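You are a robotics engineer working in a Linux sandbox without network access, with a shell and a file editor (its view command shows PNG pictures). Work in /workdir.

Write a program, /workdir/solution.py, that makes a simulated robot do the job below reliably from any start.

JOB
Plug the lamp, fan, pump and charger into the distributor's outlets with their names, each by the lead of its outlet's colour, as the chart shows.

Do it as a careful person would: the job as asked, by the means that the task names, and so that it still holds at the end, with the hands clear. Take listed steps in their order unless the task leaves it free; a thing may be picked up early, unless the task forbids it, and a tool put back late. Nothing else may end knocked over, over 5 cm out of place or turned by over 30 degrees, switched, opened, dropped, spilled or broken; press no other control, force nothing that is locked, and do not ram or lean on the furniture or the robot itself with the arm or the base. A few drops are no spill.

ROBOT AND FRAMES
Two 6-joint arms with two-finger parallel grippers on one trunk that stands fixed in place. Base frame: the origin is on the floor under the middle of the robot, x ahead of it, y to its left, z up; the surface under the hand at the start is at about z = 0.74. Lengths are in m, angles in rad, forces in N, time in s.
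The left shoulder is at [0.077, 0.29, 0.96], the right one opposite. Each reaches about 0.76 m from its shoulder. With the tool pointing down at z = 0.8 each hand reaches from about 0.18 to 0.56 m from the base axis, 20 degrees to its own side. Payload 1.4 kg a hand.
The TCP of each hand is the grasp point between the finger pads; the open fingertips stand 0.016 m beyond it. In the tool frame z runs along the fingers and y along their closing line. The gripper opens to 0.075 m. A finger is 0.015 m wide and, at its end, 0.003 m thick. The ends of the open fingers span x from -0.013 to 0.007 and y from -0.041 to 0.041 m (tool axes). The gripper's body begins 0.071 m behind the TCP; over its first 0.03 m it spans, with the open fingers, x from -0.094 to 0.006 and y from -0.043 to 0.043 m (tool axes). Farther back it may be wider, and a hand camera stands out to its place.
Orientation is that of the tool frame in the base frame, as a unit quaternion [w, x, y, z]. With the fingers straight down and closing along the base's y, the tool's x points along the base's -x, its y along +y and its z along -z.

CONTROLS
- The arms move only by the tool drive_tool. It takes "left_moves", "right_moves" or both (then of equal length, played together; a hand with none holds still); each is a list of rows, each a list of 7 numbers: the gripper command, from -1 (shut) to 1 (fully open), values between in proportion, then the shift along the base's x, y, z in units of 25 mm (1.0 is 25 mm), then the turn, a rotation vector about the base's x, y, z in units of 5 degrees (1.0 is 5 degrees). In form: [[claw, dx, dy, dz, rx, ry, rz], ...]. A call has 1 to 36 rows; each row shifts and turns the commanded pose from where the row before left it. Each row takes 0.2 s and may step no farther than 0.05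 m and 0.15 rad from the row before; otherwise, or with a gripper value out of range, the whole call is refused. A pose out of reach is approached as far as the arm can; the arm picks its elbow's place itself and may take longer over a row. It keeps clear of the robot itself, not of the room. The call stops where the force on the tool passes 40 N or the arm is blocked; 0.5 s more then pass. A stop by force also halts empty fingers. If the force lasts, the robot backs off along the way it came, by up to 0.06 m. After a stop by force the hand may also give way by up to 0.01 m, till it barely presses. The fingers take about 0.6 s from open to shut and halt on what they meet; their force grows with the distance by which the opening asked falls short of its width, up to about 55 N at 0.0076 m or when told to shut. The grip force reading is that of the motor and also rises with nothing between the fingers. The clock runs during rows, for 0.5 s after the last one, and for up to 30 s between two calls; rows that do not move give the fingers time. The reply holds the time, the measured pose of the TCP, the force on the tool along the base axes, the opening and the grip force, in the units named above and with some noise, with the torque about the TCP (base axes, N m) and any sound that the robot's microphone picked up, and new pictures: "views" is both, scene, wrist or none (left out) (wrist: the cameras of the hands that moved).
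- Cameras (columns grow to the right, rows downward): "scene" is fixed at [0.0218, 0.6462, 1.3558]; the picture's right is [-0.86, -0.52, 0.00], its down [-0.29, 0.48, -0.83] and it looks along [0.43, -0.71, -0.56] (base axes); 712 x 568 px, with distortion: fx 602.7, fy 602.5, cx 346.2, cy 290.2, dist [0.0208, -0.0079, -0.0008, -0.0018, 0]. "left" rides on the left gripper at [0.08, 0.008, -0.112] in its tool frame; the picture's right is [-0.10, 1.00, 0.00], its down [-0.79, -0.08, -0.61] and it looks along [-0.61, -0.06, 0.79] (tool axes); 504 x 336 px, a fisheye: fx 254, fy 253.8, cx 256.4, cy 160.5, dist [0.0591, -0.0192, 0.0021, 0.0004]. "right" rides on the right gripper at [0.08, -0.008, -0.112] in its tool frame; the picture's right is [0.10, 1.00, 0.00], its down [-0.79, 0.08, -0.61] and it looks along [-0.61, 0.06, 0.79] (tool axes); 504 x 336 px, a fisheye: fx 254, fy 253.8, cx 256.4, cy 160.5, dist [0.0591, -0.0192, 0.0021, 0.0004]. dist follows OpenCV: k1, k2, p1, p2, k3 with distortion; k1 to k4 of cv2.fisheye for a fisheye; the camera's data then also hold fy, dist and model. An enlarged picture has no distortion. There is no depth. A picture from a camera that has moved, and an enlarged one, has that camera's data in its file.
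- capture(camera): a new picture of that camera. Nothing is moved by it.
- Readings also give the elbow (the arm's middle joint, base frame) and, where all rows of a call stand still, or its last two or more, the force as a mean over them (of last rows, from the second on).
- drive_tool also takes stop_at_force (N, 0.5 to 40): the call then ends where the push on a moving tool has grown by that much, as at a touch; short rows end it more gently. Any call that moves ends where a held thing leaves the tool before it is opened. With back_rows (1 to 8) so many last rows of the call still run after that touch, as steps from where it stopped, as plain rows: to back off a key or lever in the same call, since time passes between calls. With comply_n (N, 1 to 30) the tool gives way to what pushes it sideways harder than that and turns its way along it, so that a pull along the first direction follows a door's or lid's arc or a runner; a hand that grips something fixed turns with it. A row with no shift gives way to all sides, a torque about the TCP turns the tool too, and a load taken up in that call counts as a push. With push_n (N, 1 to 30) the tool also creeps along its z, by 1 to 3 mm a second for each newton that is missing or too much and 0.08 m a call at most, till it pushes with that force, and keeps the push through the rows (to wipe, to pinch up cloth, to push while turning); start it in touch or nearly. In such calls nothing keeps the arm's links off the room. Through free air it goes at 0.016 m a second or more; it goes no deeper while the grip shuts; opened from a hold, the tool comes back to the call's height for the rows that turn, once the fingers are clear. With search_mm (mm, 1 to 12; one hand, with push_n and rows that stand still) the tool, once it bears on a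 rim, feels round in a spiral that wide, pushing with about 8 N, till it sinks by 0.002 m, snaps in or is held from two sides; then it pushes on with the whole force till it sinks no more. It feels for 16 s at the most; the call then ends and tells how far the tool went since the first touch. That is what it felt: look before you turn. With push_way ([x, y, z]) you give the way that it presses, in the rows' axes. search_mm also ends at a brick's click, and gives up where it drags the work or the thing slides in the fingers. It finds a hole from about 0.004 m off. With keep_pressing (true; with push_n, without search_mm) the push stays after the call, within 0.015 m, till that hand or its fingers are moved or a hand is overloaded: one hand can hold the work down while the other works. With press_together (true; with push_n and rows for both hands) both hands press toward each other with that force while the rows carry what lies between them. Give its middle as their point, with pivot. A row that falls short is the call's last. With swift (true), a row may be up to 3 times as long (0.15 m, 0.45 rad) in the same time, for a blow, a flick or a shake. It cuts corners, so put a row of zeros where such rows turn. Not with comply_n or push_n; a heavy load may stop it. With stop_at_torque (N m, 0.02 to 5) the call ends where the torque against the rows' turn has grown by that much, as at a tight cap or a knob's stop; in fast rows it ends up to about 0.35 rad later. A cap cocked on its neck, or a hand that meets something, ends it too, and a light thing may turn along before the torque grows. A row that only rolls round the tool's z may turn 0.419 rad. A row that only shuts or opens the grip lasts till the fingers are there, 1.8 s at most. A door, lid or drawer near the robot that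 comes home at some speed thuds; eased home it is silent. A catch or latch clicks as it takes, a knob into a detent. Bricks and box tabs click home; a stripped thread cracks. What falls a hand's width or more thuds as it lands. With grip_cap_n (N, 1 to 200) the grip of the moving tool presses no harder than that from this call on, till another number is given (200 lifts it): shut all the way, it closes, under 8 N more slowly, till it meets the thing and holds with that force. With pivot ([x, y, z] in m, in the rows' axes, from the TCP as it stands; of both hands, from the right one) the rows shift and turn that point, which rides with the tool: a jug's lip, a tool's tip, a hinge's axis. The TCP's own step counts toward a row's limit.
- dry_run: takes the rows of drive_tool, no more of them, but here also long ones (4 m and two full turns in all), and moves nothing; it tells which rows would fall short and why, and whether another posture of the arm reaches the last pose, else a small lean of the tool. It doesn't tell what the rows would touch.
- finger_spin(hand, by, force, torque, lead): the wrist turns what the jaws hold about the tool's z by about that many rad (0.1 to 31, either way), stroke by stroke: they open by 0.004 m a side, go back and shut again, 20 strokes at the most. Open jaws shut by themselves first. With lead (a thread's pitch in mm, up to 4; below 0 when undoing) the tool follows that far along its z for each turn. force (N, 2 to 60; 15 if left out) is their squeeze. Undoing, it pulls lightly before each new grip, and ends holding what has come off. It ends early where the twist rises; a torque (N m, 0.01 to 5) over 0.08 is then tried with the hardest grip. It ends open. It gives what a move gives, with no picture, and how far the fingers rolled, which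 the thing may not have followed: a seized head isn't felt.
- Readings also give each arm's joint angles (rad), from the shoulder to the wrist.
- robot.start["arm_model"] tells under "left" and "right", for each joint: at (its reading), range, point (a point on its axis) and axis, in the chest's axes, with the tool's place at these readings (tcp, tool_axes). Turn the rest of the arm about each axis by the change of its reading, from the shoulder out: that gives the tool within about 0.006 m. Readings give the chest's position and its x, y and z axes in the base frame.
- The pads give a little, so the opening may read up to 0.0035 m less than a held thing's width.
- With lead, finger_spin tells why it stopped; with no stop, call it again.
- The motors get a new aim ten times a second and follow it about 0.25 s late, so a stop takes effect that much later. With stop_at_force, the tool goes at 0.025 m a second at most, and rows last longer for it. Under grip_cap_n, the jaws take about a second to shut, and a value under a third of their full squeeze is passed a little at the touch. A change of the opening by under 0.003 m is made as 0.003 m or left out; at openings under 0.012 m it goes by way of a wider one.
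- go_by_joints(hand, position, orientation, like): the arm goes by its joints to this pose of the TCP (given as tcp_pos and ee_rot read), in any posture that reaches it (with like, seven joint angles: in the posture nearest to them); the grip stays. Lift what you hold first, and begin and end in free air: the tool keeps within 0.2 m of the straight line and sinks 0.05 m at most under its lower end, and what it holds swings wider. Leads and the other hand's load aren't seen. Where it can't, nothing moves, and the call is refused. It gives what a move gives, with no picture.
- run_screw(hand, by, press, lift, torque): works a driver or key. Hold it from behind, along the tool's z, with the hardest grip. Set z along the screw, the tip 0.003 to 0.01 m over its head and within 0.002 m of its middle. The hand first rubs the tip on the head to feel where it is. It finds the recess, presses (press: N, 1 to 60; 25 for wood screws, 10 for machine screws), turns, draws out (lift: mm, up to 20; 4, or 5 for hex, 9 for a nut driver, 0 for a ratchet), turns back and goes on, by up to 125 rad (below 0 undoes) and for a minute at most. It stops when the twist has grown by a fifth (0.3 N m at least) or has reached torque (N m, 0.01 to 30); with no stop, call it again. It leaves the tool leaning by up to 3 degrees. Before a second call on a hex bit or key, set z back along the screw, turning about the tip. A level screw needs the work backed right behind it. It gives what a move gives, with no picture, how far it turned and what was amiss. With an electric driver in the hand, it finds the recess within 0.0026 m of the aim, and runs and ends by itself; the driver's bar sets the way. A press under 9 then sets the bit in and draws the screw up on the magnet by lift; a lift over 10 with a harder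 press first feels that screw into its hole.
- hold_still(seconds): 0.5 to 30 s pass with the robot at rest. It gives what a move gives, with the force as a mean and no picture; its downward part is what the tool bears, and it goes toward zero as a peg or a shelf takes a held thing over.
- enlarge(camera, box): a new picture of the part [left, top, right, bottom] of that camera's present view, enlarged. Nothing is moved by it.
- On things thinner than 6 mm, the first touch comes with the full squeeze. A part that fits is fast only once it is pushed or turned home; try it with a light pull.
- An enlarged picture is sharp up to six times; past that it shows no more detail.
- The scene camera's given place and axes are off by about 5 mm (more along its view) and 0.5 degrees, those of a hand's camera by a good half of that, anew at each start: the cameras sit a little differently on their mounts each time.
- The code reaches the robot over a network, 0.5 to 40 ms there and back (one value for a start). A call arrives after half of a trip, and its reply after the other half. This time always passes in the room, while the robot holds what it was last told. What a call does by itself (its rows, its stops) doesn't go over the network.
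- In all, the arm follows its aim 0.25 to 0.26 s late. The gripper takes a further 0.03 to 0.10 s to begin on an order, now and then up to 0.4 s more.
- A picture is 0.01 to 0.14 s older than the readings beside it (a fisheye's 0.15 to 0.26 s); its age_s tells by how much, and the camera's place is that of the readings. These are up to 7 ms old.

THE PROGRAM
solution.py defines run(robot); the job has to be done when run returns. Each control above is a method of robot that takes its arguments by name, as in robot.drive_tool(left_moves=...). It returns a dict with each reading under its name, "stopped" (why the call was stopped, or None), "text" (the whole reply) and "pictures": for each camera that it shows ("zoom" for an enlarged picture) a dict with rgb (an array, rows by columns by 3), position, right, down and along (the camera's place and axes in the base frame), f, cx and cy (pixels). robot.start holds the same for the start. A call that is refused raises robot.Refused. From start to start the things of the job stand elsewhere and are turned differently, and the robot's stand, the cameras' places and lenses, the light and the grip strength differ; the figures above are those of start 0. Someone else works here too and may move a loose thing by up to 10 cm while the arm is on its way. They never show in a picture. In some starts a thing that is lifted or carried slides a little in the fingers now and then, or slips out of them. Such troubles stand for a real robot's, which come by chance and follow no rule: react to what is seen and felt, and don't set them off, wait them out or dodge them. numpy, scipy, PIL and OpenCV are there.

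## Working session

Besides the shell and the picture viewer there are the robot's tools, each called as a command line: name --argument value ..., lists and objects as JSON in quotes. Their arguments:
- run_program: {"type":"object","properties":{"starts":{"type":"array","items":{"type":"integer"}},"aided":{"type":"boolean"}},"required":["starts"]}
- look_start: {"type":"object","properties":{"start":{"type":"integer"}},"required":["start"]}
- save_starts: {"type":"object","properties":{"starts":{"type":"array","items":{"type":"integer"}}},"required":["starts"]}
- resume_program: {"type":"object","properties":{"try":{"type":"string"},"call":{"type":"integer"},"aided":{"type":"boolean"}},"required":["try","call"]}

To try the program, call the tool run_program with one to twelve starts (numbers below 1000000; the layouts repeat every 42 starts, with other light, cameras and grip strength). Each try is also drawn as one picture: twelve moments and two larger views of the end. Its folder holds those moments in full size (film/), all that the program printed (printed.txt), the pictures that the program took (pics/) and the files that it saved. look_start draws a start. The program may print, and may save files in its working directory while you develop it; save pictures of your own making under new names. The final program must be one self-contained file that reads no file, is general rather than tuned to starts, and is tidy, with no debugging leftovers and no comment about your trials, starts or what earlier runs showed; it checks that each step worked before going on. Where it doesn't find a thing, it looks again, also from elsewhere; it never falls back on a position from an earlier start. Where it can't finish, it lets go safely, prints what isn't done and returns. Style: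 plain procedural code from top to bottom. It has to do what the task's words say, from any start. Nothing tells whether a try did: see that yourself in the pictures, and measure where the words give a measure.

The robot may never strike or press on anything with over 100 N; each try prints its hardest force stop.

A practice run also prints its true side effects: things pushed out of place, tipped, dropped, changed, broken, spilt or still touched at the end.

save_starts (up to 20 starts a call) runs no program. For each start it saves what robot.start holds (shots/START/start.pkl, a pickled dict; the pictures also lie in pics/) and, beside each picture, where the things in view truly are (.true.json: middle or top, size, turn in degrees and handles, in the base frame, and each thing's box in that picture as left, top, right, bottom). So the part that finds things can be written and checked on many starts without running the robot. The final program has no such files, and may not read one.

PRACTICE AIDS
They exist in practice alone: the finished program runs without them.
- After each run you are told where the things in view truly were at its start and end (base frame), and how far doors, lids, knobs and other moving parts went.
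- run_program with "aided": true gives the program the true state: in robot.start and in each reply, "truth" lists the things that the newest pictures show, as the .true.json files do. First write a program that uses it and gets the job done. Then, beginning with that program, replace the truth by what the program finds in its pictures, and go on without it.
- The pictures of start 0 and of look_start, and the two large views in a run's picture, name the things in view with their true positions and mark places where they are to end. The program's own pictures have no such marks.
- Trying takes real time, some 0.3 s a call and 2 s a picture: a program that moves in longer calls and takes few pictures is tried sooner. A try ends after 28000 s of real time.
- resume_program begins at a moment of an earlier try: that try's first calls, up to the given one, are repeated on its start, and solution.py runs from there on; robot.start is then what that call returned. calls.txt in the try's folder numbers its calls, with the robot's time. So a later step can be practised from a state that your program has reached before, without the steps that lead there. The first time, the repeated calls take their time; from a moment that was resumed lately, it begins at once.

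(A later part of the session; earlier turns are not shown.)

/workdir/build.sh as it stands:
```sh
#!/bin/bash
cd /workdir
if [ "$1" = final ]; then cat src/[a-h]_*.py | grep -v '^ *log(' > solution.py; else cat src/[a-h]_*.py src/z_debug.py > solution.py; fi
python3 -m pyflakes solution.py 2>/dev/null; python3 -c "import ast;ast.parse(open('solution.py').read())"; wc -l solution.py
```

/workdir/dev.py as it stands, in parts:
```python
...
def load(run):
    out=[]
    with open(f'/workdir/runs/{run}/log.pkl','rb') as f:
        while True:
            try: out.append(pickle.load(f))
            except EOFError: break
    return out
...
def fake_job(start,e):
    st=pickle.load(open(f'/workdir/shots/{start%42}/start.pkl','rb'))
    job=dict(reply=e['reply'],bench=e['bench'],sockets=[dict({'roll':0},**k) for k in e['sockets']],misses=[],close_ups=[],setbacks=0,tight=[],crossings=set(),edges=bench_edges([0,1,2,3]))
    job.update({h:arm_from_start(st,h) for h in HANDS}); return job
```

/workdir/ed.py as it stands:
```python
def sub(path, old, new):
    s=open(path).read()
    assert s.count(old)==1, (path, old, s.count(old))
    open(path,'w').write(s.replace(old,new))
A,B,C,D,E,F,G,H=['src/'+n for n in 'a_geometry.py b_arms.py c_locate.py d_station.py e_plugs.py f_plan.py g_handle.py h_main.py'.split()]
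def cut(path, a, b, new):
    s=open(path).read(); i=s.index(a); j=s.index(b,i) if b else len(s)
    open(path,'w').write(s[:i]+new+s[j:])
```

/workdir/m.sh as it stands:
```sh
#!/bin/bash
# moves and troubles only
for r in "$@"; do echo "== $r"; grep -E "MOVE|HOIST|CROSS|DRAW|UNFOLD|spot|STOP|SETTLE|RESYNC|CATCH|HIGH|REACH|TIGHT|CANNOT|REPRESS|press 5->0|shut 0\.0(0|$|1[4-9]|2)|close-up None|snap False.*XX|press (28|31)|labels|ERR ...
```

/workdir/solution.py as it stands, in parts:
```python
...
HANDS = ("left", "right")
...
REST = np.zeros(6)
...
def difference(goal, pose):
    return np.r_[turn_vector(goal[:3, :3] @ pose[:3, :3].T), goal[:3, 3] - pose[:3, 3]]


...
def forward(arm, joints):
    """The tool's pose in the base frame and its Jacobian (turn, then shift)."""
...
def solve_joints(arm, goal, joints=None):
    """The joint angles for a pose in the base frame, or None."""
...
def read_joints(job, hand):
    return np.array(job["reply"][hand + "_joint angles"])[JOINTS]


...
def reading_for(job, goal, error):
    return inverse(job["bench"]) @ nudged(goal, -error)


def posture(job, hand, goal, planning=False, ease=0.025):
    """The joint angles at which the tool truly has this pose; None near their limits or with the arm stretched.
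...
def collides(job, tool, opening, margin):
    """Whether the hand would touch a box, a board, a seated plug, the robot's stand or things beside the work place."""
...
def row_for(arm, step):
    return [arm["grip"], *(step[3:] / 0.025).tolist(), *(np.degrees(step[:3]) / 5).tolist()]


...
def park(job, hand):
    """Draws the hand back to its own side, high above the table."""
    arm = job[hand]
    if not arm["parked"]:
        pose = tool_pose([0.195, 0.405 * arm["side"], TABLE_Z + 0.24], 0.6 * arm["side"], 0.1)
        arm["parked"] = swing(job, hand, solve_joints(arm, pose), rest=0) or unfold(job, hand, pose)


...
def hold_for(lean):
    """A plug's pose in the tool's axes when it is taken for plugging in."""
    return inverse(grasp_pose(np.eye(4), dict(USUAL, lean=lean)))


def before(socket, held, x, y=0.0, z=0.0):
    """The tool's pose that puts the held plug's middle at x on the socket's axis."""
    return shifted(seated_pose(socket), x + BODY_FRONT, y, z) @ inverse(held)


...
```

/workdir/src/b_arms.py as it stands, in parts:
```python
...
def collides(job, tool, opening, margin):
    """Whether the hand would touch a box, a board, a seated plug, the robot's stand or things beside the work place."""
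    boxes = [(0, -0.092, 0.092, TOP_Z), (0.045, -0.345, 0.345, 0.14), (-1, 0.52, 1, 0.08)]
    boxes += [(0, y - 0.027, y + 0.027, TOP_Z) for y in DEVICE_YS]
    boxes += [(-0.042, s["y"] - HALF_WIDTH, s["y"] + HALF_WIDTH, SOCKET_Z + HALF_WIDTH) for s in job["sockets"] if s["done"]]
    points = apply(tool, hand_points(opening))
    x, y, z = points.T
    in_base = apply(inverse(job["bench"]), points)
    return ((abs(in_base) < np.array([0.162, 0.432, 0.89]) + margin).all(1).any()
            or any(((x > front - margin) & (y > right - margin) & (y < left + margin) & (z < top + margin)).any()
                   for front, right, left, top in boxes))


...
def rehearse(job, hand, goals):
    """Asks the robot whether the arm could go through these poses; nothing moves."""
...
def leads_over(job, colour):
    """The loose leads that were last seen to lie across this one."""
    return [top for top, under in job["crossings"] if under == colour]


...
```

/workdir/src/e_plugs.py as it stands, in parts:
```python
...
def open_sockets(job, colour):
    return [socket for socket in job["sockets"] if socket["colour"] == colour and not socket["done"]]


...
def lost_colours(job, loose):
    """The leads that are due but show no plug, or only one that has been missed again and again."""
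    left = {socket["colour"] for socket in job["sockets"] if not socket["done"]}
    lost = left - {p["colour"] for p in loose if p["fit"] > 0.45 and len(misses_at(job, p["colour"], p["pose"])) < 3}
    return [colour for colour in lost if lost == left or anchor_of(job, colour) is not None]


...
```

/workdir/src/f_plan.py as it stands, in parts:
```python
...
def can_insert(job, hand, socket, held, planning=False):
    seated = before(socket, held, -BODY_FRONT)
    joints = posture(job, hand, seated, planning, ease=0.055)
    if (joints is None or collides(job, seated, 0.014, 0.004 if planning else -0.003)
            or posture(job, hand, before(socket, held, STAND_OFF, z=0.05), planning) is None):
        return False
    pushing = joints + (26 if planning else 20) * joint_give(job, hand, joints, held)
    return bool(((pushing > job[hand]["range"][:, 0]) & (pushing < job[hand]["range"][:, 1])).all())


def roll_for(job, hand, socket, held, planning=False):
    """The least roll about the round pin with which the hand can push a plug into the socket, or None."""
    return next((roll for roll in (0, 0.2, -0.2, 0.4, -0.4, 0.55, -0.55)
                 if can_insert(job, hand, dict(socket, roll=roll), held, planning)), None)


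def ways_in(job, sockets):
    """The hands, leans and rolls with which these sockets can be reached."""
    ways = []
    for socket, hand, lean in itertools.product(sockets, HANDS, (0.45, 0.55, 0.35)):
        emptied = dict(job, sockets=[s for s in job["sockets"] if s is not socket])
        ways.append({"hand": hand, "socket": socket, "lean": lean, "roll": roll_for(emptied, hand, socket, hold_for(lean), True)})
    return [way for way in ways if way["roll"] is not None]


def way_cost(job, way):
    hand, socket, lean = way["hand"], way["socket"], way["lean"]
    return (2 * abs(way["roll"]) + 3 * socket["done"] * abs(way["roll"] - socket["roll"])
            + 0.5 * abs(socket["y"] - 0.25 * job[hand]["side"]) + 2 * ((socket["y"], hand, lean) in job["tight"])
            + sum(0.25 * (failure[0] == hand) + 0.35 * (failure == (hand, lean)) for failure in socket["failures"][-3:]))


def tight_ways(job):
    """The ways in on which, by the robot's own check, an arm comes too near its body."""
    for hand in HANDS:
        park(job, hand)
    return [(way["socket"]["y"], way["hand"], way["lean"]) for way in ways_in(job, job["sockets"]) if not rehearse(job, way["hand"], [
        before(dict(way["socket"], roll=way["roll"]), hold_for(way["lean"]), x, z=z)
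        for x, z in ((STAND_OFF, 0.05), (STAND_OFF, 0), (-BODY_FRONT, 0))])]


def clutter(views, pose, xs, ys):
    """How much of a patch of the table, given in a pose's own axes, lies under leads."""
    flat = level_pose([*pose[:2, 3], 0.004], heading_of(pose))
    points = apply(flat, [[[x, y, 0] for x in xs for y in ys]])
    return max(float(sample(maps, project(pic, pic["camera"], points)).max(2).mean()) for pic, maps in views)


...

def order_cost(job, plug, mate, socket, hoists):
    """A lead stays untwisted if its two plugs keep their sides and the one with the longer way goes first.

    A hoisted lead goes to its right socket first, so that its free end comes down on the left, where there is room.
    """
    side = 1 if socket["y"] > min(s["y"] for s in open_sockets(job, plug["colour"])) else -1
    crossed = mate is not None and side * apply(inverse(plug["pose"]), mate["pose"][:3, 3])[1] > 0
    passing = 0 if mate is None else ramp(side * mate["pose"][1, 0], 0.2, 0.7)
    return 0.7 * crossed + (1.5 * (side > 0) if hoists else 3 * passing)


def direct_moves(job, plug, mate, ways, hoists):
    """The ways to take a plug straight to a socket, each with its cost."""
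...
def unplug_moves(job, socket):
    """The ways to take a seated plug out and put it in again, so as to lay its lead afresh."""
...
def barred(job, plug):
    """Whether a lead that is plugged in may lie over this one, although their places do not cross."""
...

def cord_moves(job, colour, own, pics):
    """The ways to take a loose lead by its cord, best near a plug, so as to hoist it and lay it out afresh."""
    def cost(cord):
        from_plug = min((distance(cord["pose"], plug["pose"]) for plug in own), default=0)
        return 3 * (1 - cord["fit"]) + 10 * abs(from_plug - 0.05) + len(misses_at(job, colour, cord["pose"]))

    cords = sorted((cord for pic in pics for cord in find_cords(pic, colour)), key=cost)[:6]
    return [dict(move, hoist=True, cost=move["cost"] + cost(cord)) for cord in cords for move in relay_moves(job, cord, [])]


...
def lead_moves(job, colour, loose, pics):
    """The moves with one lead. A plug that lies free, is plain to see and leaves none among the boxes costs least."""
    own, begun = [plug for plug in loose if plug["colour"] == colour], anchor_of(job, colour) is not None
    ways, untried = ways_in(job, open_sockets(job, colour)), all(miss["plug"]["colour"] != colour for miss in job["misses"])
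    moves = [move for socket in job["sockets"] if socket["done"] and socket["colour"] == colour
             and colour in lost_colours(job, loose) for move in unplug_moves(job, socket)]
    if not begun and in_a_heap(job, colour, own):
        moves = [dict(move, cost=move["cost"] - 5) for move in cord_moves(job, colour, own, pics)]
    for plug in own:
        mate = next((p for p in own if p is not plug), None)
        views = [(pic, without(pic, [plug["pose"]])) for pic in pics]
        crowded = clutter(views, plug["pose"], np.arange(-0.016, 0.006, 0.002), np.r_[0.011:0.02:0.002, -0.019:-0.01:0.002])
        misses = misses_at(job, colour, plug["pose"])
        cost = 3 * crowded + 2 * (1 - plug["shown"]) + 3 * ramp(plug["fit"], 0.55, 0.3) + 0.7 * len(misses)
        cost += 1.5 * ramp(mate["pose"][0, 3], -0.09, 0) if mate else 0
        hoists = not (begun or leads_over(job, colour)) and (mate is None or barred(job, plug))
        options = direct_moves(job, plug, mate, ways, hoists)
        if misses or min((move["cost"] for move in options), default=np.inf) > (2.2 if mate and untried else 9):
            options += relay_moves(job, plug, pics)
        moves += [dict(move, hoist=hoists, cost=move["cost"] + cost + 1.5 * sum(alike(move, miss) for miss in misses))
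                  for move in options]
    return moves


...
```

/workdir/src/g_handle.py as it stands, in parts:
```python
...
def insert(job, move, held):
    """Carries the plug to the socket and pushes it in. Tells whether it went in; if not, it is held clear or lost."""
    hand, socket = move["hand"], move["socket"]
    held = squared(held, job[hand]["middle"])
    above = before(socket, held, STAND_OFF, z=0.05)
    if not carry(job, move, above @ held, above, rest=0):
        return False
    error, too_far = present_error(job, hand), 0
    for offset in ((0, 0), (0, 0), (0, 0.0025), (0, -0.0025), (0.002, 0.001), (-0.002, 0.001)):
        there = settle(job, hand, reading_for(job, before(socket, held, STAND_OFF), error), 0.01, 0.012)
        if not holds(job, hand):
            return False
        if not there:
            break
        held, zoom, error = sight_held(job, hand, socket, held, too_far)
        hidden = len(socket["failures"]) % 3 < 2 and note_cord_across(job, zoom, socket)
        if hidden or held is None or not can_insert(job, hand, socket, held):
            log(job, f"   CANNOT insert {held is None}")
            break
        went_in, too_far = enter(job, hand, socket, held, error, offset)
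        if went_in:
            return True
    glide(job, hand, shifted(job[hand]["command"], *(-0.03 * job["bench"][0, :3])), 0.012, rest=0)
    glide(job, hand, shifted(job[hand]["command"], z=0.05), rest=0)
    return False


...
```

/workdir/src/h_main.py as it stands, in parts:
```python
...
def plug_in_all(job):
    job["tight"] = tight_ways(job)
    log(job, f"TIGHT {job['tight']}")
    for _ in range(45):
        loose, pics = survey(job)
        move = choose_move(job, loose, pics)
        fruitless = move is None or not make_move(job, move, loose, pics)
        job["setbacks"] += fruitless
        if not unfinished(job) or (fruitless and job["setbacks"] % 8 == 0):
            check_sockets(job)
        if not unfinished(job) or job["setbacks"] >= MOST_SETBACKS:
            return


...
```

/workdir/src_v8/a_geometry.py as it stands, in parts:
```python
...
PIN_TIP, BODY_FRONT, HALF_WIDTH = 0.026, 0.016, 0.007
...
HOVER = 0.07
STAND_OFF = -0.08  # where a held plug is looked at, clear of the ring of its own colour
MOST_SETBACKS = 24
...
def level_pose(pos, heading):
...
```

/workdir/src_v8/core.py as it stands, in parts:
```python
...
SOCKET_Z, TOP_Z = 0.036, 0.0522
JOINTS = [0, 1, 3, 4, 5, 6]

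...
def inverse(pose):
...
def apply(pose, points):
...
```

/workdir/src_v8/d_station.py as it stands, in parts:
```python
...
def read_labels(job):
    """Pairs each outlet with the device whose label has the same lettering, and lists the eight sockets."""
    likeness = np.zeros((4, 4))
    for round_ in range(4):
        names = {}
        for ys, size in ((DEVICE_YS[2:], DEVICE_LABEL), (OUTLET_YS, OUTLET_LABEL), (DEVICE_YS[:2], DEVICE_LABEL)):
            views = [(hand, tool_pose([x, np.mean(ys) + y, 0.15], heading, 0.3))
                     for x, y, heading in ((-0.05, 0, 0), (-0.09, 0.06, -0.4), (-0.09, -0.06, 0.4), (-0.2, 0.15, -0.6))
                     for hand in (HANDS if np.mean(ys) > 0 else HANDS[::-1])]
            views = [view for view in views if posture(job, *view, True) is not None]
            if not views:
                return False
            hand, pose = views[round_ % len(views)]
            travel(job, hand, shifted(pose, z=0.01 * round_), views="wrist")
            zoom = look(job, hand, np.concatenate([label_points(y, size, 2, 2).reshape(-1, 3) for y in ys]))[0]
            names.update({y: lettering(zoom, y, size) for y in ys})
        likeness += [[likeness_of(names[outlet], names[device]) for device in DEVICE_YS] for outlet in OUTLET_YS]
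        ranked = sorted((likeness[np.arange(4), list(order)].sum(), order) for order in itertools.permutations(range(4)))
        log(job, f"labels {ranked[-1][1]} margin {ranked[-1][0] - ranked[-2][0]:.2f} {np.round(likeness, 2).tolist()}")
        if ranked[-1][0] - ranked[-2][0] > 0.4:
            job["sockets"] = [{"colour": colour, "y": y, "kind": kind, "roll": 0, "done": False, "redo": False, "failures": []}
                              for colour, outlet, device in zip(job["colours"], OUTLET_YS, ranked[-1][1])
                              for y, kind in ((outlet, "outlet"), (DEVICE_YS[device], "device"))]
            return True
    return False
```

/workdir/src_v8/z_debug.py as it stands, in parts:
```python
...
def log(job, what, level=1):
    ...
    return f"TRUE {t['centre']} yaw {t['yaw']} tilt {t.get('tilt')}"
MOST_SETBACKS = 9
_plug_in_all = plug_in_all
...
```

```bash
cd /workdir && cat > exp22.py <<'EOF'

def plug_in_all(job):
    for hand in HANDS:
        park(job, hand)
    hand = "right"; arm = job[hand]
    def ok(goals):
        ps = []
        for g in goals:
            r = reading_for(job, g, REST); j = solve_joints(arm, r)
            if j is None: return "n"
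            ps.append(j)
        poses = [forward(arm, j)[0] for j in (*np.linspace(read_joints(job, hand), ps[0], 6), *ps[1:])]
        rows = [row_for(arm, difference(b, a)) for a, b in zip(poses, poses[1:])]
        t = job["robot"].dry_run(right_moves=rows)["text"]
        if "fall short" not in t: return "."
        seen.add(t[:330])
        return "B" if "body" in t else "R"
    seen = set()
    for s in job["sockets"]:
        if s["y"] > -0.05: continue
        print("socket", s["y"])
        for lean in (0.15, 0.25, 0.35, 0.45):
            line = f"lean {lean}: "
            for roll in (-0.8, -0.55, -0.3, 0, 0.3, 0.55, 0.8):
                k = dict(s, roll=roll); h = hold_for(lean)
                line += f"{roll:+.2f}" + "".join(ok([before(k, h, -0.016, z=0.15), before(k, h, x)]) for x in (-0.08, -0.06, -0.045, -0.016))
                seated = before(k, h, -0.016)
                line += ("c" if collides(job, seated, 0.014, 0.004) else "_") + ("C" if collides(job, seated, 0.014, -0.002) else "_") + ("p" if posture(job, hand, seated, True, 0.055) is None else "_") + " "
            print(line)
    for t in list(seen)[:4]: print(t)
    job["sockets"] = job["sockets"][:1]
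EOF
./build.sh; cat exp22.py >> solution.py
```

```text
1789 solution.py
```

run_program --starts '[22]' --aided true

```text
start 22: the program ran to its end; ended at 33 s after 347 calls; force stops 0; side effects: none; picture: runs/030_start22/film.png
truly, at the start (base frame, m): yellow lead middle [0.338, -0.278, 0.744]; yellow plug middle [0.246, -0.375, 0.747], turned 146.0 degrees; yellow plug middle [0.284, -0.398, 0.747], turned 148.0 degrees; green lead middle [0.445, -0.234, 0.744]; green plug middle [0.525, -0.131, 0.747], turned -44.0 degrees; green plug middle [0.557, -0.161, 0.747], turned -47.0 degrees; blue lead middle [0.465, -0.046, 0.743]; blue plug middle [0.59, -0.002, 0.747], turned -80.0 degrees; blue plug middle [0.598, -0.046, 0.747], turned -80.0 degrees; red lead middle [0.238, -0.439, 0.743]; red plug middle [0.122, -0.504, 0.747], turned 129.0 degrees; red plug middle [0.15, -0.539, 0.747], turned 129.0 degrees
truly, at the end (base frame, m): yellow lead middle [0.338, -0.278, 0.744]; yellow plug middle [0.246, -0.375, 0.747], turned 146.0 degrees; yellow plug middle [0.284, -0.398, 0.747], turned 148.0 degrees; green lead middle [0.445, -0.234, 0.744]; green plug middle [0.525, -0.131, 0.747], turned -44.0 degrees; green plug middle [0.557, -0.161, 0.747], turned -47.0 degrees; blue lead middle [0.465, -0.046, 0.743]; blue plug middle [0.59, -0.002, 0.747], turned -80.0 degrees; blue plug middle [0.598, -0.046, 0.747], turned -80.0 degrees; red lead middle [0.238, -0.439, 0.743]; red plug middle [0.122, -0.504, 0.747], turned 129.0 degrees; red plug middle [0.15, -0.539, 0.747], turned 129.0 degrees
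socket -0.17
lean 0.15: -0.80....cC_ -0.55....cC_ -0.30....cC_ +0.00....cC_ +0.30....cC_ +0.55BBBBcC_ +0.80BBBBcC_ 
lean 0.25: -0.80....cC_ -0.55....cC_ -0.30....cC_ +0.00....cC_ +0.30....cC_ +0.55BBBBcC_ +0.80BBBBcC_ 
lean 0.35: -0.80....___ -0.55....___ -0.30B...___ +0.00BB..cC_ +0.30BBBBcC_ +0.55BBBBcC_ +0.80BBBBcC_ 
lean 0.45: -0.80B...___ -0.55BB..___ -0.30BBB.___ +0.00BBB.cC_ +0.30BBBBcC_ +0.55BBBBcC_ +0.80BBBBcC_ 
socket -0.29
lean 0.15: -0.80BBB.cC_ -0.55....cC_ -0.30....cC_ +0.00....cC_ +0.30....cC_ +0.55....cC_ +0.80....cC_ 
lean 0.25: -0.80BBBBcC_ -0.55BBBBcC_ -0.30B...cC_ +0.00....cC_ +0.30....cC_ +0.55....cC_ +0.80....cC_ 
lean 0.35: -0.80BBBBcC_ -0.55BBBBcC_ -0.30BBBBcC_ +0.00BBB.cC_ +0.30BB..cC_ +0.55B...___ +0.80....___ 
lean 0.45: -0.80BBBBcC_ -0.55BBBBcC_ -0.30BBBBcC_ +0.00BBBBcC_ +0.30BBB.cC_ +0.55BB..c__ +0.80B...___ 
socket -0.06
lean 0.15: -0.80RRRRcC_ -0.55....cC_ -0.30....cC_ +0.00....cC_ +0.30....cC_ +0.55....cC_ +0.80B...cC_ 
lean 0.25: -0.80RRRRcC_ -0.55....cC_ -0.30....cC_ +0.00....cC_ +0.30....cC_ +0.55....cC_ +0.80B...cC_ 
lean 0.35: -0.80....c__ -0.55....___ -0.30....___ +0.00....___ +0.30....___ +0.55....___ +0.80B...___ 
lean 0.45: -0.80....___ -0.55....___ -0.30....___ +0.00....___ +0.30....___ +0.55....___ +0.80B...___ 
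right hand would fall short: row 6 (row 6: the arm would meet the robot's body; short by 0.021 m and 0.0 rad; no clear posture reaches the last pose from here; it does with the tool turned by [0.175, 0.192, -0.07] rad about the base axes)
right hand would fall short: row 6 (row 6: the arm would meet the robot's body; short by 0.006 m and 0.0 rad; no clear posture reaches the last pose from here; it does with the tool turned by [-0.035, 0.227, -0.14] rad about the base axes)
right hand would fall short: row 6 (row 6: the arm would meet the robot's body; short by 0.037 m and 0.0 rad; no clear posture reaches the last pose from here; it does with the tool turned by [-0.157, 0.332, -0.384] rad about the base axes)
right hand would fall short: row 6 (row 6: the arm would meet the robot's body; short by 0.02 m and 0.0 rad; no clear posture reaches the last pose from here; it does with the tool turned by [0.175, 0.192, -0.07] rad about the base axes)
Not done: the yellow lead is not fully plugged into its outlet.
```

```bash
cd /workdir && python3 - <<'EOF'
from ed import *
cut(F, '''def roll_for(''', '''def ways_in(''', '''def roll_for(job, hand, socket, lean):
    """The least roll about the round pin with which the hand can push a plug into the socket, or None."""
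    tight = [way["roll"] for way in job["tight"] if (way["hand"], way["socket"]["y"], way["lean"]) == (hand, socket["y"], lean)]
    rolls = [side * roll for roll in (0.2, 0.4, 0.55) + (0.7, 0.85) * bool(tight) for side in (1, -1)]
    emptied = dict(job, sockets=[s for s in job["sockets"] if s is not socket])
    return next((roll for roll in [0] + rolls
                 if roll not in tight and can_insert(emptied, hand, dict(socket, roll=roll), hold_for(lean), True)), None)


''')
cut(F, '''    ways = []
    for socket, hand, lean in''', '''    return [way for way in ways if way["roll"] is not None]''', '''    ways = [{"hand": hand, "socket": socket, "lean": lean, "roll": roll_for(job, hand, socket, lean)}
            for socket, hand, lean in itertools.product(sockets, HANDS, (0.45, 0.55, 0.35))]
''')
sub(F, ''' + 2 * ((socket["y"], hand, lean) in job["tight"])
''', '''
''')
cut(F, '''def tight_ways(''', '''def clutter(''', '''def note_tight_ways(job):
    """Rules out the ways in on which, by the robot's own check, an arm comes too near its body."""
    for hand in HANDS:
        park(job, hand)
    sockets = job["sockets"]
    while sockets:
        tight = [way for way in ways_in(job, sockets) if not rehearse(job, way["hand"], [
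            before(dict(way["socket"], roll=way["roll"]), hold_for(way["lean"]), x, z=z)
            for x, z in ((STAND_OFF, 0.05), (STAND_OFF - 0.005, 0), (-BODY_FRONT, 0))])]
        job["tight"] += tight
        sockets = [socket for socket in sockets if any(way["socket"] is socket for way in tight)]


''')
sub(H, '''    job["tight"] = tight_ways(job)
    log(job, f"TIGHT {job['tight']}")
''', '''    note_tight_ways(job)
    log(job, f"TIGHT {[(w['socket']['y'], w['hand'][0], w['lean'], w['roll']) for w in job['tight']]}")
''')
sub(F, '''        hoists = not (begun or leads_over(job, colour)) and (mate is None or barred(job, plug))
''', '''        hoists = not (begun or leads_over(job, colour)) and (mate is None or barred(job, plug) or cramped(job, mate))
''')
sub(F, '''def cord_moves(''', '''def cramped(job, plug):
    """Whether a plug lies so near the robot's stand that a hand can hardly take it there."""
    return bool((abs(apply(inverse(job["bench"]), plug["pose"][:3, 3])) < STAND + 0.1).all())


def cord_moves(''')
sub(B, '''np.array([0.162, 0.432, 0.89]) + margin''', '''STAND + margin''')
sub(A, '''JOINTS = ''', '''STAND = np.array([0.162, 0.432, 0.89])  # how far the robot's stand reaches along the base's axes
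JOINTS = ''')
EOF
grep -n "roll_for" src/[a-h]*.py; ./build.sh; python3 - <<'EOF'
import json,glob
for s in range(42):
    xs=[t['centre'] for f in glob.glob(f'/workdir/shots/{s}/pics/*.true.json') for t in (lambda j: j if isinstance(j,list) else j.get('things',j))(json.load(open(f))) if 'plug' in t['name']]
    print(s, min([x[0] for x in xs] or [9]), end=' | ')
EOF
```

```text
src/f_plan.py:66:def roll_for(job, hand, socket, lean):
src/f_plan.py:77:    ways = [{"hand": hand, "socket": socket, "lean": lean, "roll": roll_for(job, hand, socket, lean)}
1800 solution.py
0 0.29 | 1 0.288 | 2 0.326 | 3 0.288 | 4 0.365 | 5 0.309 | 6 0.283 | 7 0.292 | 8 0.303 | 9 0.281 | 10 0.277 | 11 0.289 | 12 0.352 | 13 0.275 | 14 0.325 | 15 0.276 | 16 0.287 | 17 0.282 | 18 0.317 | 19 0.312 | 20 0.312 | 21 0.353 | 22 0.122 | 23 0.278 | 24 0.349 | 25 0.298 | 26 0.311 | 27 0.362 | 28 0.303 | 29 0.288 | 30 0.289 | 31 0.31 | 32 0.286 | 33 0.283 | 34 0.297 | 35 0.302 | 36 0.278 | 37 0.279 | 38 0.32 | 39 0.304 | 40 0.297 | 41 0.294 | 
```

run_program --starts '[22]' --aided true

```text
start 22: the program ran to its end; ended at 1861 s after 889 calls; force stops 1, the hardest at 40 N; side effects: none; picture: runs/031_start22/film.png
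truly, at the start (base frame, m): yellow lead middle [0.338, -0.278, 0.744]; yellow plug middle [0.246, -0.375, 0.747], turned 146.0 degrees; yellow plug middle [0.284, -0.398, 0.747], turned 148.0 degrees; green lead middle [0.445, -0.234, 0.744]; green plug middle [0.525, -0.131, 0.747], turned -44.0 degrees; green plug middle [0.557, -0.161, 0.747], turned -47.0 degrees; blue lead middle [0.465, -0.046, 0.743]; blue plug middle [0.59, -0.002, 0.747], turned -80.0 degrees; blue plug middle [0.598, -0.046, 0.747], turned -80.0 degrees; red lead middle [0.238, -0.439, 0.743]; red plug middle [0.122, -0.504, 0.747], turned 129.0 degrees; red plug middle [0.15, -0.539, 0.747], turned 129.0 degrees
truly, at the end (base frame, m): yellow lead middle [0.446, -0.122, 0.758]; yellow plug middle [0.452, -0.282, 0.776], turned -135.0 degrees; yellow plug middle [0.614, -0.119, 0.775], turned -135.0 degrees; green lead middle [0.365, -0.237, 0.759]; green plug middle [0.529, -0.204, 0.776], turned 47.0 degrees; green plug middle [0.366, -0.366, 0.776], turned -135.0 degrees; blue lead middle [0.282, -0.3, 0.759]; blue plug middle [0.289, -0.444, 0.776], turned -136.0 degrees; blue plug middle [0.423, -0.31, 0.776], turned -134.0 degrees; red lead middle [0.267, -0.236, 0.75]; red plug middle [0.214, -0.36, 0.747], turned 164.0 degrees; red plug middle [0.395, -0.338, 0.777], turned -135.0 degrees
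Not done: the red lead is not fully plugged into its device.
```

```bash
cd /workdir && ./m.sh 031_start22 | cut -c1-130 | head -120; grep TIGHT runs/031_start22/log.txt | head -1; rm -f v/*.png; python3 t27.py 031_start22
```

```text
== 031_start22
 25.4 labels (0, 2, 3, 1) margin 0.89
 29.6 TIGHT [(-0.17, 'r', 0.45, -0.4), (-0.17, 'r', 0.55, -0.55), (-0.29, 'r', 0.35, 0.55), (-0.17, 'r', 0.45, -0.55), (-0.17, 'r'
 44.1 CROSS yellow/red CROSS yellow/green CROSS green/yellow
 44.1 right green (-25,220,6.9 h85) -> -0.06 [0.0, 0.45, -0.3, -0.008] c1.20
 111.3 press 28.0->4.0 depth 14.1 F [-3.1, 2.9, 0.3] snap True
 148.2 right green (-100,224,6.0 h87) -> 0.17 c0.22
 169.9 DRAW OUT -0.17 0.32 0.6
 211.5 CROSS yellow/red
 211.5 left blue (-112,359,5.8 h54) -> None [0.0, 0.45, -0.3, -0.008] c2.91
 246.2 spot (-140,-0,7.0 h0)
 269.9 CROSS yellow/blue CROSS blue/yellow CROSS yellow/red
 269.9 right blue (-176,208,6.3 h60) -> 0.02 c0.14
 356.6 right blue (-134,-79,7.9 h-79) -> -0.17 [0.4, 0.35, 0.0, -0.008] roll -0.2 c1.51
 378.3 DRAW OUT none
 384.8 REACH right hand out of reach, approached as far as the arm can: row 5 (row 5: the arm would meet the robot's body; short b
 417.2 CROSS red/yellow
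 428.6 right red (-43,-307,5.4 h-84) -> -0.02 c1.61
 451.1 HOIST [-0.1 -0.27 0.47] 0.5 0
 555.8 right red-UNPLUG (-100,-20,7.0 h0) -> -0.02 c3.62
 572.5 HOIST [-0.1 -0.02 0.52] 0.8 0
 578.6 HOIST [-0.1 -0.27 0.47] 0.5 0
 614.2 right red (-126,-194,6.3 h-34) -> None [0.0, 0.45, -0.5, -0.008] c2.90
 635.6 spot (-140,-0,7.0 h0)
 635.6 HIGH carry
 639.6 REACH right hand out of reach, approached as far as the arm can: row 10 (row 10: joint 4 at its end (1 is at the shoulder);
 639.6 CATCH UP right [ 0.001 0.001 0.353 0.07 0.082 -0.117] ['right hand out of reach, approached as far as the arm can: row 10 (
 648.8 RESYNC right [ 0.006 -0.009 0.352 0.073 0.081 -0.116]
 651.5 right red (-133,2.2,7 h58) -> None [0.0, 0.15, 0.0, -0.008] c2.92
 682.6 spot (-140,-0,7.0 h0)
 706.0 left red (-132,3.8,7 h53) -> None [0.0, 0.15, -0.5, -0.008] c4.54
 732.8 spot (-140,30,7.0 h22)
 751.9 right red (-118,34,7.3 h54) -> None c2.85
 781.3 spot (-140,-0,7.0 h0)
 797.0 right red (-132,3.2,7 h51) -> None [0.0, -0.2, 0.0, -0.032] c5.29
 823.8 shut 0.0018
 825.5 spot (-140,-0,7.0 h0)
 869.5 right red (-120,25,5.9 h51) -> None [0.0, 0.15, 0.0, -0.032] c5.05
 889.9 shut 0.0
 903.5 left red (-120,27,6.1 h50) -> None [0.0, 0.45, -0.3, -0.008] c4.33
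 938.1 spot (-140,-0,7.0 h0)
1001.0 right red-UNPLUG (-100,-20,7.0 h0) -> -0.02 c3.62
1026.6 HOIST [-0.1 -0.02 0.52] 0.8 0
1032.7 HOIST [-0.1 -0.27 0.47] 0.5 0
1086.5 right red (-152,-172,7.0 h-63) -> None [0.0, 0.45, -0.3, -0.008] c3.33
1104.4 spot (-140,-0,7.0 h0)
1104.4 HIGH carry
1149.2 right red-UNPLUG (-100,-20,7.0 h0) -> -0.02 c3.62
1176.9 HOIST [-0.1 -0.02 0.52] 0.8 0
1183.0 HOIST [-0.1 -0.27 0.47] 0.5 0
1234.5 right red (-156,-162,7.2 h-62) -> None [0.0, 0.45, -0.3, -0.032] c4.20
1251.6 shut 0.0016
1253.3 spot (-140,-0,7.0 h0)
1253.3 HIGH carry
1256.8 REACH right hand out of reach, approached as far as the arm can: row 6 (row 6: joint 4 at its end (1 is at the shoulder); s
1256.8 CATCH UP right [-0.007 0.008 0.831 0.057 0.069 -0.11 ] ['right hand out of reach, approached as far as the arm can: row 6 (
1266.0 RESYNC right [-0.004 0.011 0.828 0.057 0.069 -0.107]
1321.7 right red-UNPLUG (-100,-20,7.0 h0) -> -0.02 c3.62
1335.4 HOIST [-0.1 -0.02 0.52] 0.8 0
1341.5 HOIST [-0.1 -0.27 0.47] 0.5 0
1377.0 right red (-151,-175,6.8 h-61) -> None [3.142, 0.45, -0.5, 0.0] c5.61
1402.0 STOP right row 1 (right hand): the force on the tool passed its limit at 40 N (the readings are from after the stop)
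1402.0 shut 0.0077
1426.3 right yellow (-134,-160,6.1 h-89) -> 0.06 [0.2, 0.45, -0.3, -0.008] c1.31
1446.2 HOIST [-0.1 -0.16 0.47] 0.5 0
1452.4 HOIST [-0.1 0.35 0.52] 1.4 0
1480.4 press 5->0 depth 5.0 F [-0.4, 0.1, 0.9] snap False
1522.2 right yellow (-35,330,5.6 h38) -> 0.29 [0.4, 0.55, 0.0, -0.008] roll 0.4 c2.05
1570.7 REPRESS
1631.4 right red-UNPLUG (-100,-20,7.0 h0) -> -0.02 c3.62
1650.7 HOIST [-0.1 -0.02 0.52] 0.8 0
1656.8 HOIST [-0.1 -0.27 0.47] 0.5 0
1725.2 right red (-125,-167,7.2 h-59) -> None [0.0, 0.45, -0.3, -0.008] c2.67
1742.7 spot (-140,-0,7.0 h0)
1742.7 HIGH carry
1802.7 right red-UNPLUG (-100,-20,7.0 h0) -> -0.02 c3.62
1820.1 HOIST [-0.1 -0.02 0.52] 0.8 0
1826.3 HOIST [-0.1 -0.27 0.47] 0.5 0
  29.6 TIGHT [(-0.17, 'r', 0.45, -0.4), (-0.17, 'r', 0.55, -0.55), (-0.29, 'r', 0.35, 0.55), (-0.17, 'r', 0.45, -0.55), (-0.17, 'r', 0.55, -0.7), (-0.29, 'r', 0.35, 0.7), (-0.17, 'r', 0.45, -0.7), (-0.17, 'r', 0.55, -0.85), (-0.29, 'r', 0.35, 0.85), (-0.17, 'r', 0.45, -0.85)]
```

View /workdir/v/a.png

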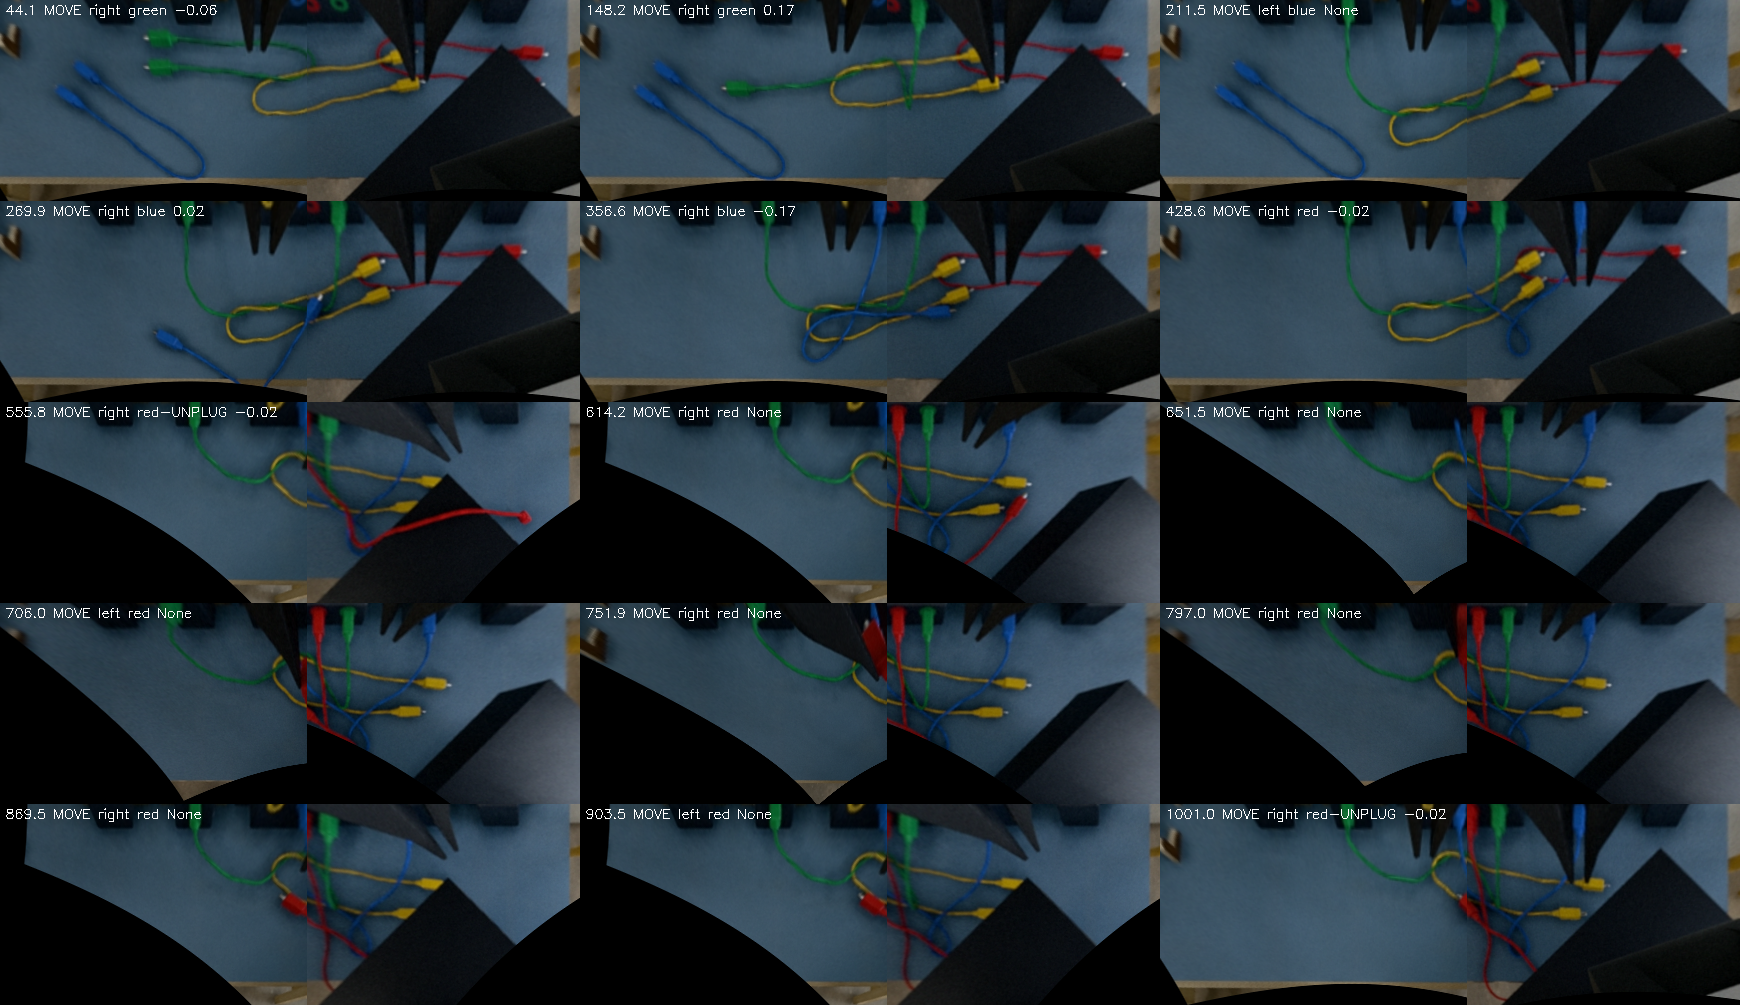

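```bash
cd /workdir && python3 - <<'EOF'
from ed import *
sub(F, '''before(socket, held, STAND_OFF, z=0.05), planning)''', '''before(socket, held, socket["stand_off"], z=0.05), planning)''')
cut(F, '''def note_tight_ways(''', '''def clutter(''', '''def is_tight(job, way):
    """Whether, by the robot's own check, the arm comes too near its body on this way in."""
    socket = dict(way["socket"], roll=way["roll"])
    stops = ((socket["stand_off"], 0.05), (socket["stand_off"] - 0.005, 0), (-BODY_FRONT, 0))
    return not rehearse(job, way["hand"], [before(socket, hold_for(way["lean"]), x, z=z) for x, z in stops])


def note_tight_ways(job):
    """Shortens the stand-off before a socket with a tight way in, and rules out the ways that are tight even so."""
    for hand in HANDS:
        park(job, hand)
    sockets = job["sockets"]
    while sockets:
        tight = [way for way in ways_in(job, sockets) if is_tight(job, way)]
        job["tight"] += [way for way in tight if way["socket"]["stand_off"] == SHORT_STAND_OFF]
        sockets = [socket for socket in sockets if any(way["socket"] is socket for way in tight)]
        for socket in sockets:
            socket["stand_off"] = SHORT_STAND_OFF


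''')
sub(G, '''before(socket, held, STAND_OFF, z=0.05)''', '''before(socket, held, socket["stand_off"], z=0.05)''')
sub(G, '''before(socket, held, STAND_OFF), error)''', '''before(socket, held, socket["stand_off"]), error)''')
sub(A, '''STAND_OFF = -0.08  # where a held plug is looked at, clear of the ring of its own colour''', '''STAND_OFF, SHORT_STAND_OFF = -0.08, -0.05  # where a held plug is looked at, clear of the ring of its own colour''')
sub(D, '''            job["sockets"] = [{"colour": colour, "y": y, "kind": kind, "roll": 0, "done": False, "redo": False, "failures": []}
''', '''            job["sockets"] = [{"colour": colour, "y": y, "kind": kind, "roll": 0, "stand_off": STAND_OFF,
                               "done": False, "redo": False, "failures": []}
''')
sub('src/z_debug.py', 'MOST_SETBACKS = 9', 'MOST_SETBACKS = 12')
sub('dev.py', "dict({'roll':0},**k)", "dict({'roll':0,'stand_off':STAND_OFF},**k)")
EOF
./build.sh
```

```text
1808 solution.py
```

run_program --starts '[22]' --aided true

```text
start 22: the program ran to its end; ended at 866 s after 437 calls; force stops 0; side effects: none; picture: runs/032_start22/film.png
truly, at the start (base frame, m): yellow lead middle [0.338, -0.278, 0.744]; yellow plug middle [0.246, -0.375, 0.747], turned 146.0 degrees; yellow plug middle [0.284, -0.398, 0.747], turned 148.0 degrees; green lead middle [0.445, -0.234, 0.744]; green plug middle [0.525, -0.131, 0.747], turned -44.0 degrees; green plug middle [0.557, -0.161, 0.747], turned -47.0 degrees; blue lead middle [0.465, -0.046, 0.743]; blue plug middle [0.59, -0.002, 0.747], turned -80.0 degrees; blue plug middle [0.598, -0.046, 0.747], turned -80.0 degrees; red lead middle [0.238, -0.439, 0.743]; red plug middle [0.122, -0.504, 0.747], turned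 129.0 degrees; red plug middle [0.15, -0.539, 0.747], turned 129.0 degrees
truly, at the end (base frame, m): yellow lead middle [0.464, -0.129, 0.76]; yellow plug middle [0.614, -0.119, 0.776], turned -134.0 degrees; yellow plug middle [0.452, -0.282, 0.776], turned -135.0 degrees; green lead middle [0.365, -0.203, 0.759]; green plug middle [0.529, -0.204, 0.777], turned -135.0 degrees; green plug middle [0.367, -0.367, 0.776], turned -135.0 degrees; blue lead middle [0.269, -0.291, 0.758]; blue plug middle [0.423, -0.31, 0.776], turned -135.0 degrees; blue plug middle [0.289, -0.444, 0.776], turned -135.0 degrees; red lead middle [0.253, -0.236, 0.749]; red plug middle [0.174, -0.361, 0.747], turned -174.0 degrees; red plug middle [0.395, -0.338, 0.777], turned -135.0 degrees
Not done: the red lead is not fully plugged into its device.
```

```bash
cd /workdir && ./m.sh 032_start22 | cut -c1-130 | sed -n '2,60p'; grep TIGHT runs/032_start22/log.txt | head -1; rm -f v/*.png; python3 t27.py 032_start22
```

```text
 24.5 labels (0, 2, 3, 1) margin 0.89
 28.6 TIGHT [(-0.17, 'r', 0.55, -0.55), (-0.29, 'r', 0.35, 0.55), (-0.17, 'r', 0.55, -0.7)]
 42.6 CROSS yellow/red CROSS yellow/green CROSS green/yellow
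 42.6 right green (-24,220,5.6 h83) -> -0.06 [0.0, 0.45, -0.3, -0.008] c1.21
 79.5 shut 0.0
 89.5 CROSS yellow/red CROSS yellow/green
 89.5 right yellow (-52,-140,6.8 h-76) -> 0.06 c1.16
 115.6 HOIST [-0.1 -0.141 0.47 ] 0.5 0
 121.7 HOIST [-0.1 0.35 0.52] 1.4 0
 202.3 right yellow (-185,303,6.0 h94) -> 0.29 roll 0.4 c1.07
 224.1 DRAW OUT -0.17 0.32 0.6
 256.5 right green (-67,53,6.7 h67) -> -0.06 c0.68
 315.0 right green (-123,42,7.2 h43) -> 0.17 c0.21
 345.1 DRAW OUT -0.17 0.32 0.6
 376.7 right red (-47,-337,6.0 h-93) -> -0.02 c1.61
 401.4 HOIST [-0.1 -0.27 0.47] 0.5 0
 468.6 right red-UNPLUG (-100,-20,7.0 h0) -> -0.02 c3.62
 502.9 HOIST [-0.1 -0.02 0.52] 0.8 0
 509.0 HOIST [-0.1 -0.27 0.47] 0.5 0
 564.8 right blue (-76,331,6.3 h54) -> -0.17 [0.0, 0.45, 0.3, -0.008] roll -0.4 c1.59
 586.7 HOIST [-0.1 0.331 0.52 ] 1.4 0.5
 593.1 HOIST [-0.1 0.19 0.52] 1.1 0.5
 645.4 right blue (-146,149,7.8 h83) -> 0.02 c0.39
 789.3 REPRESS
  28.6 TIGHT [(-0.17, 'r', 0.55, -0.55), (-0.29, 'r', 0.35, 0.55), (-0.17, 'r', 0.55, -0.7)]
```

View /workdir/v/a.png

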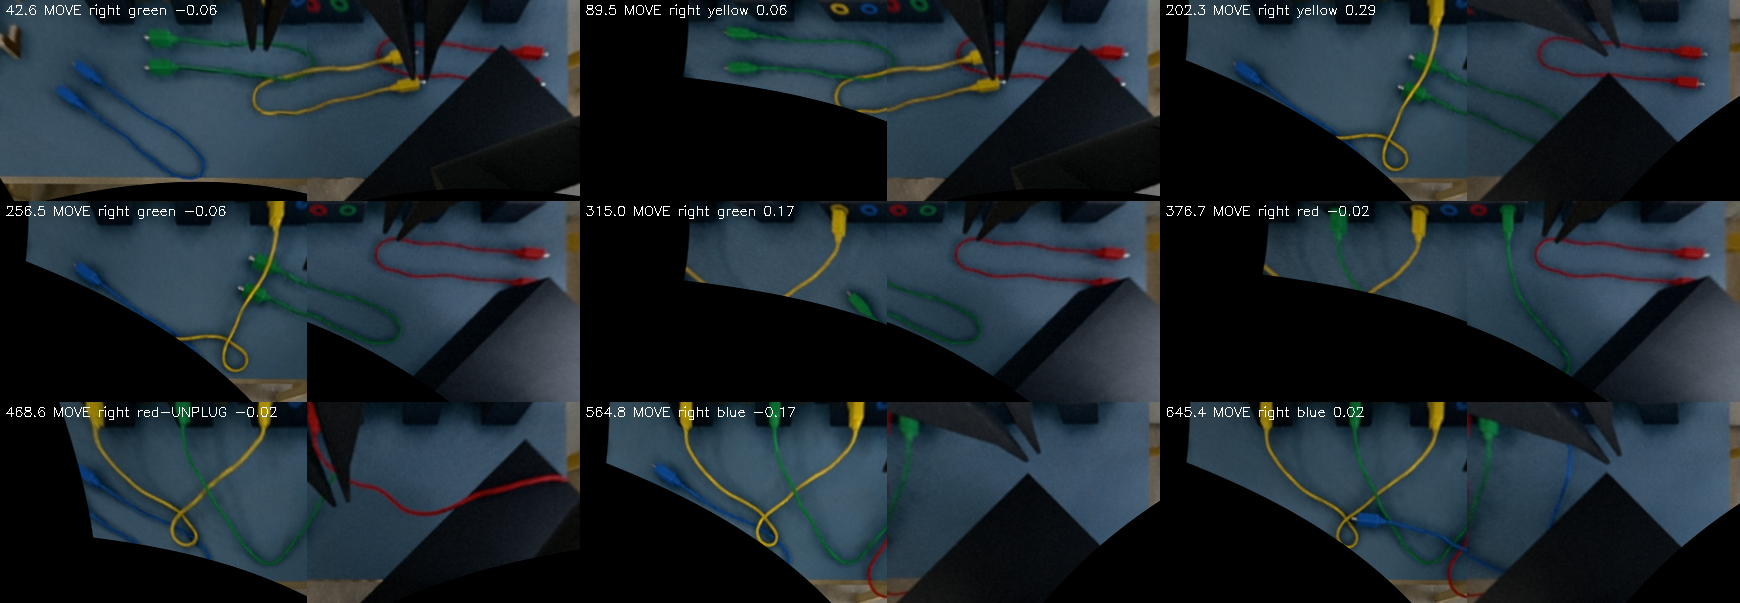

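```bash
cd /workdir && python3 - <<'EOF'
from ed import *
cut(F, '''def cramped(''', '''def cord_moves(''', '')
sub(F, '''def order_cost(''', '''def cramped(job, place):
    """Whether a place on the table is so near the robot's stand that a hand can hardly take a plug there."""
    return bool((abs(apply(inverse(job["bench"]), place)) < STAND + 0.1).all())


def order_cost(''')
sub(F, '''    return 0.7 * crossed + (1.5 * (side > 0) if hoists else 3 * passing)
''', '''    landing = 1.5 * (side > 0) + 5 * cramped(job, [-0.1, socket["y"] - 0.25 * side, 0])
    return 0.7 * crossed + (landing if hoists else 3 * passing)
''')
sub(F, '''cramped(job, mate))''', '''cramped(job, mate["pose"][:3, 3]))''')
sub(F, '''    moves = [move for socket in job["sockets"] if socket["done"] and socket["colour"] == colour
             and colour in lost_colours(job, loose) for move in unplug_moves(job, socket)]
''', '''    moves = [dict(move, cost=move["cost"] + 12 * (colour not in lost_colours(job, loose)))
             for socket in job["sockets"] if socket["done"] and socket["colour"] == colour for move in unplug_moves(job, socket)]
''')
EOF
cat > t36.py <<'EOF'
import dev,sys
from dev import *
L=load('032_start22'); e=[e for e in L if e['time']<376.8][-1]
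job=fake_job(22,e)
job['tight']=[dict(hand='right',socket=dict(y=-0.29),lean=0.35,roll=0.55)]
print([(s['y'],s['stand_off'],s['done']) for s in job['sockets']])
ways=ways_in(job,open_sockets(job,2))
plug=dict(colour=2,pose=level_pose([-0.047,-0.337,0.006],np.radians(-93)))
for m in direct_moves(job,plug,None,ways,True): print(m['socket']['y'],m['hand'],m['style'],m['roll'],round(m['cost'],2))
print([(w['socket']['y'],w['hand'],w['lean'],w['roll']) for w in ways])
EOF
python3 t36.py
```

```text
[(0.06, -0.08, True), (0.29, -0.08, True), (0.02, -0.08, False), (-0.17, -0.05, False), (-0.02, -0.08, False), (-0.29, -0.05, False), (-0.06, -0.08, True), (0.17, -0.08, True)]
-0.02 right {'twist': 0, 'lean': 0.45, 'roll': 0, 'along': -0.008} 0 6.62
-0.02 right {'twist': 0, 'lean': 0.55, 'roll': 0, 'along': -0.008} 0 6.82
-0.02 right {'twist': 0, 'lean': 0.35, 'roll': 0, 'along': -0.008} 0 6.82
-0.29 right {'twist': 0, 'lean': 0.35, 'roll': 0, 'along': -0.008} 0.7 1.62
[(-0.02, 'right', 0.45, 0), (-0.02, 'right', 0.55, 0), (-0.02, 'right', 0.35, 0), (-0.29, 'right', 0.35, 0.7)]
```

```bash
cd /workdir && ./build.sh
```

```text
1809 solution.py
```

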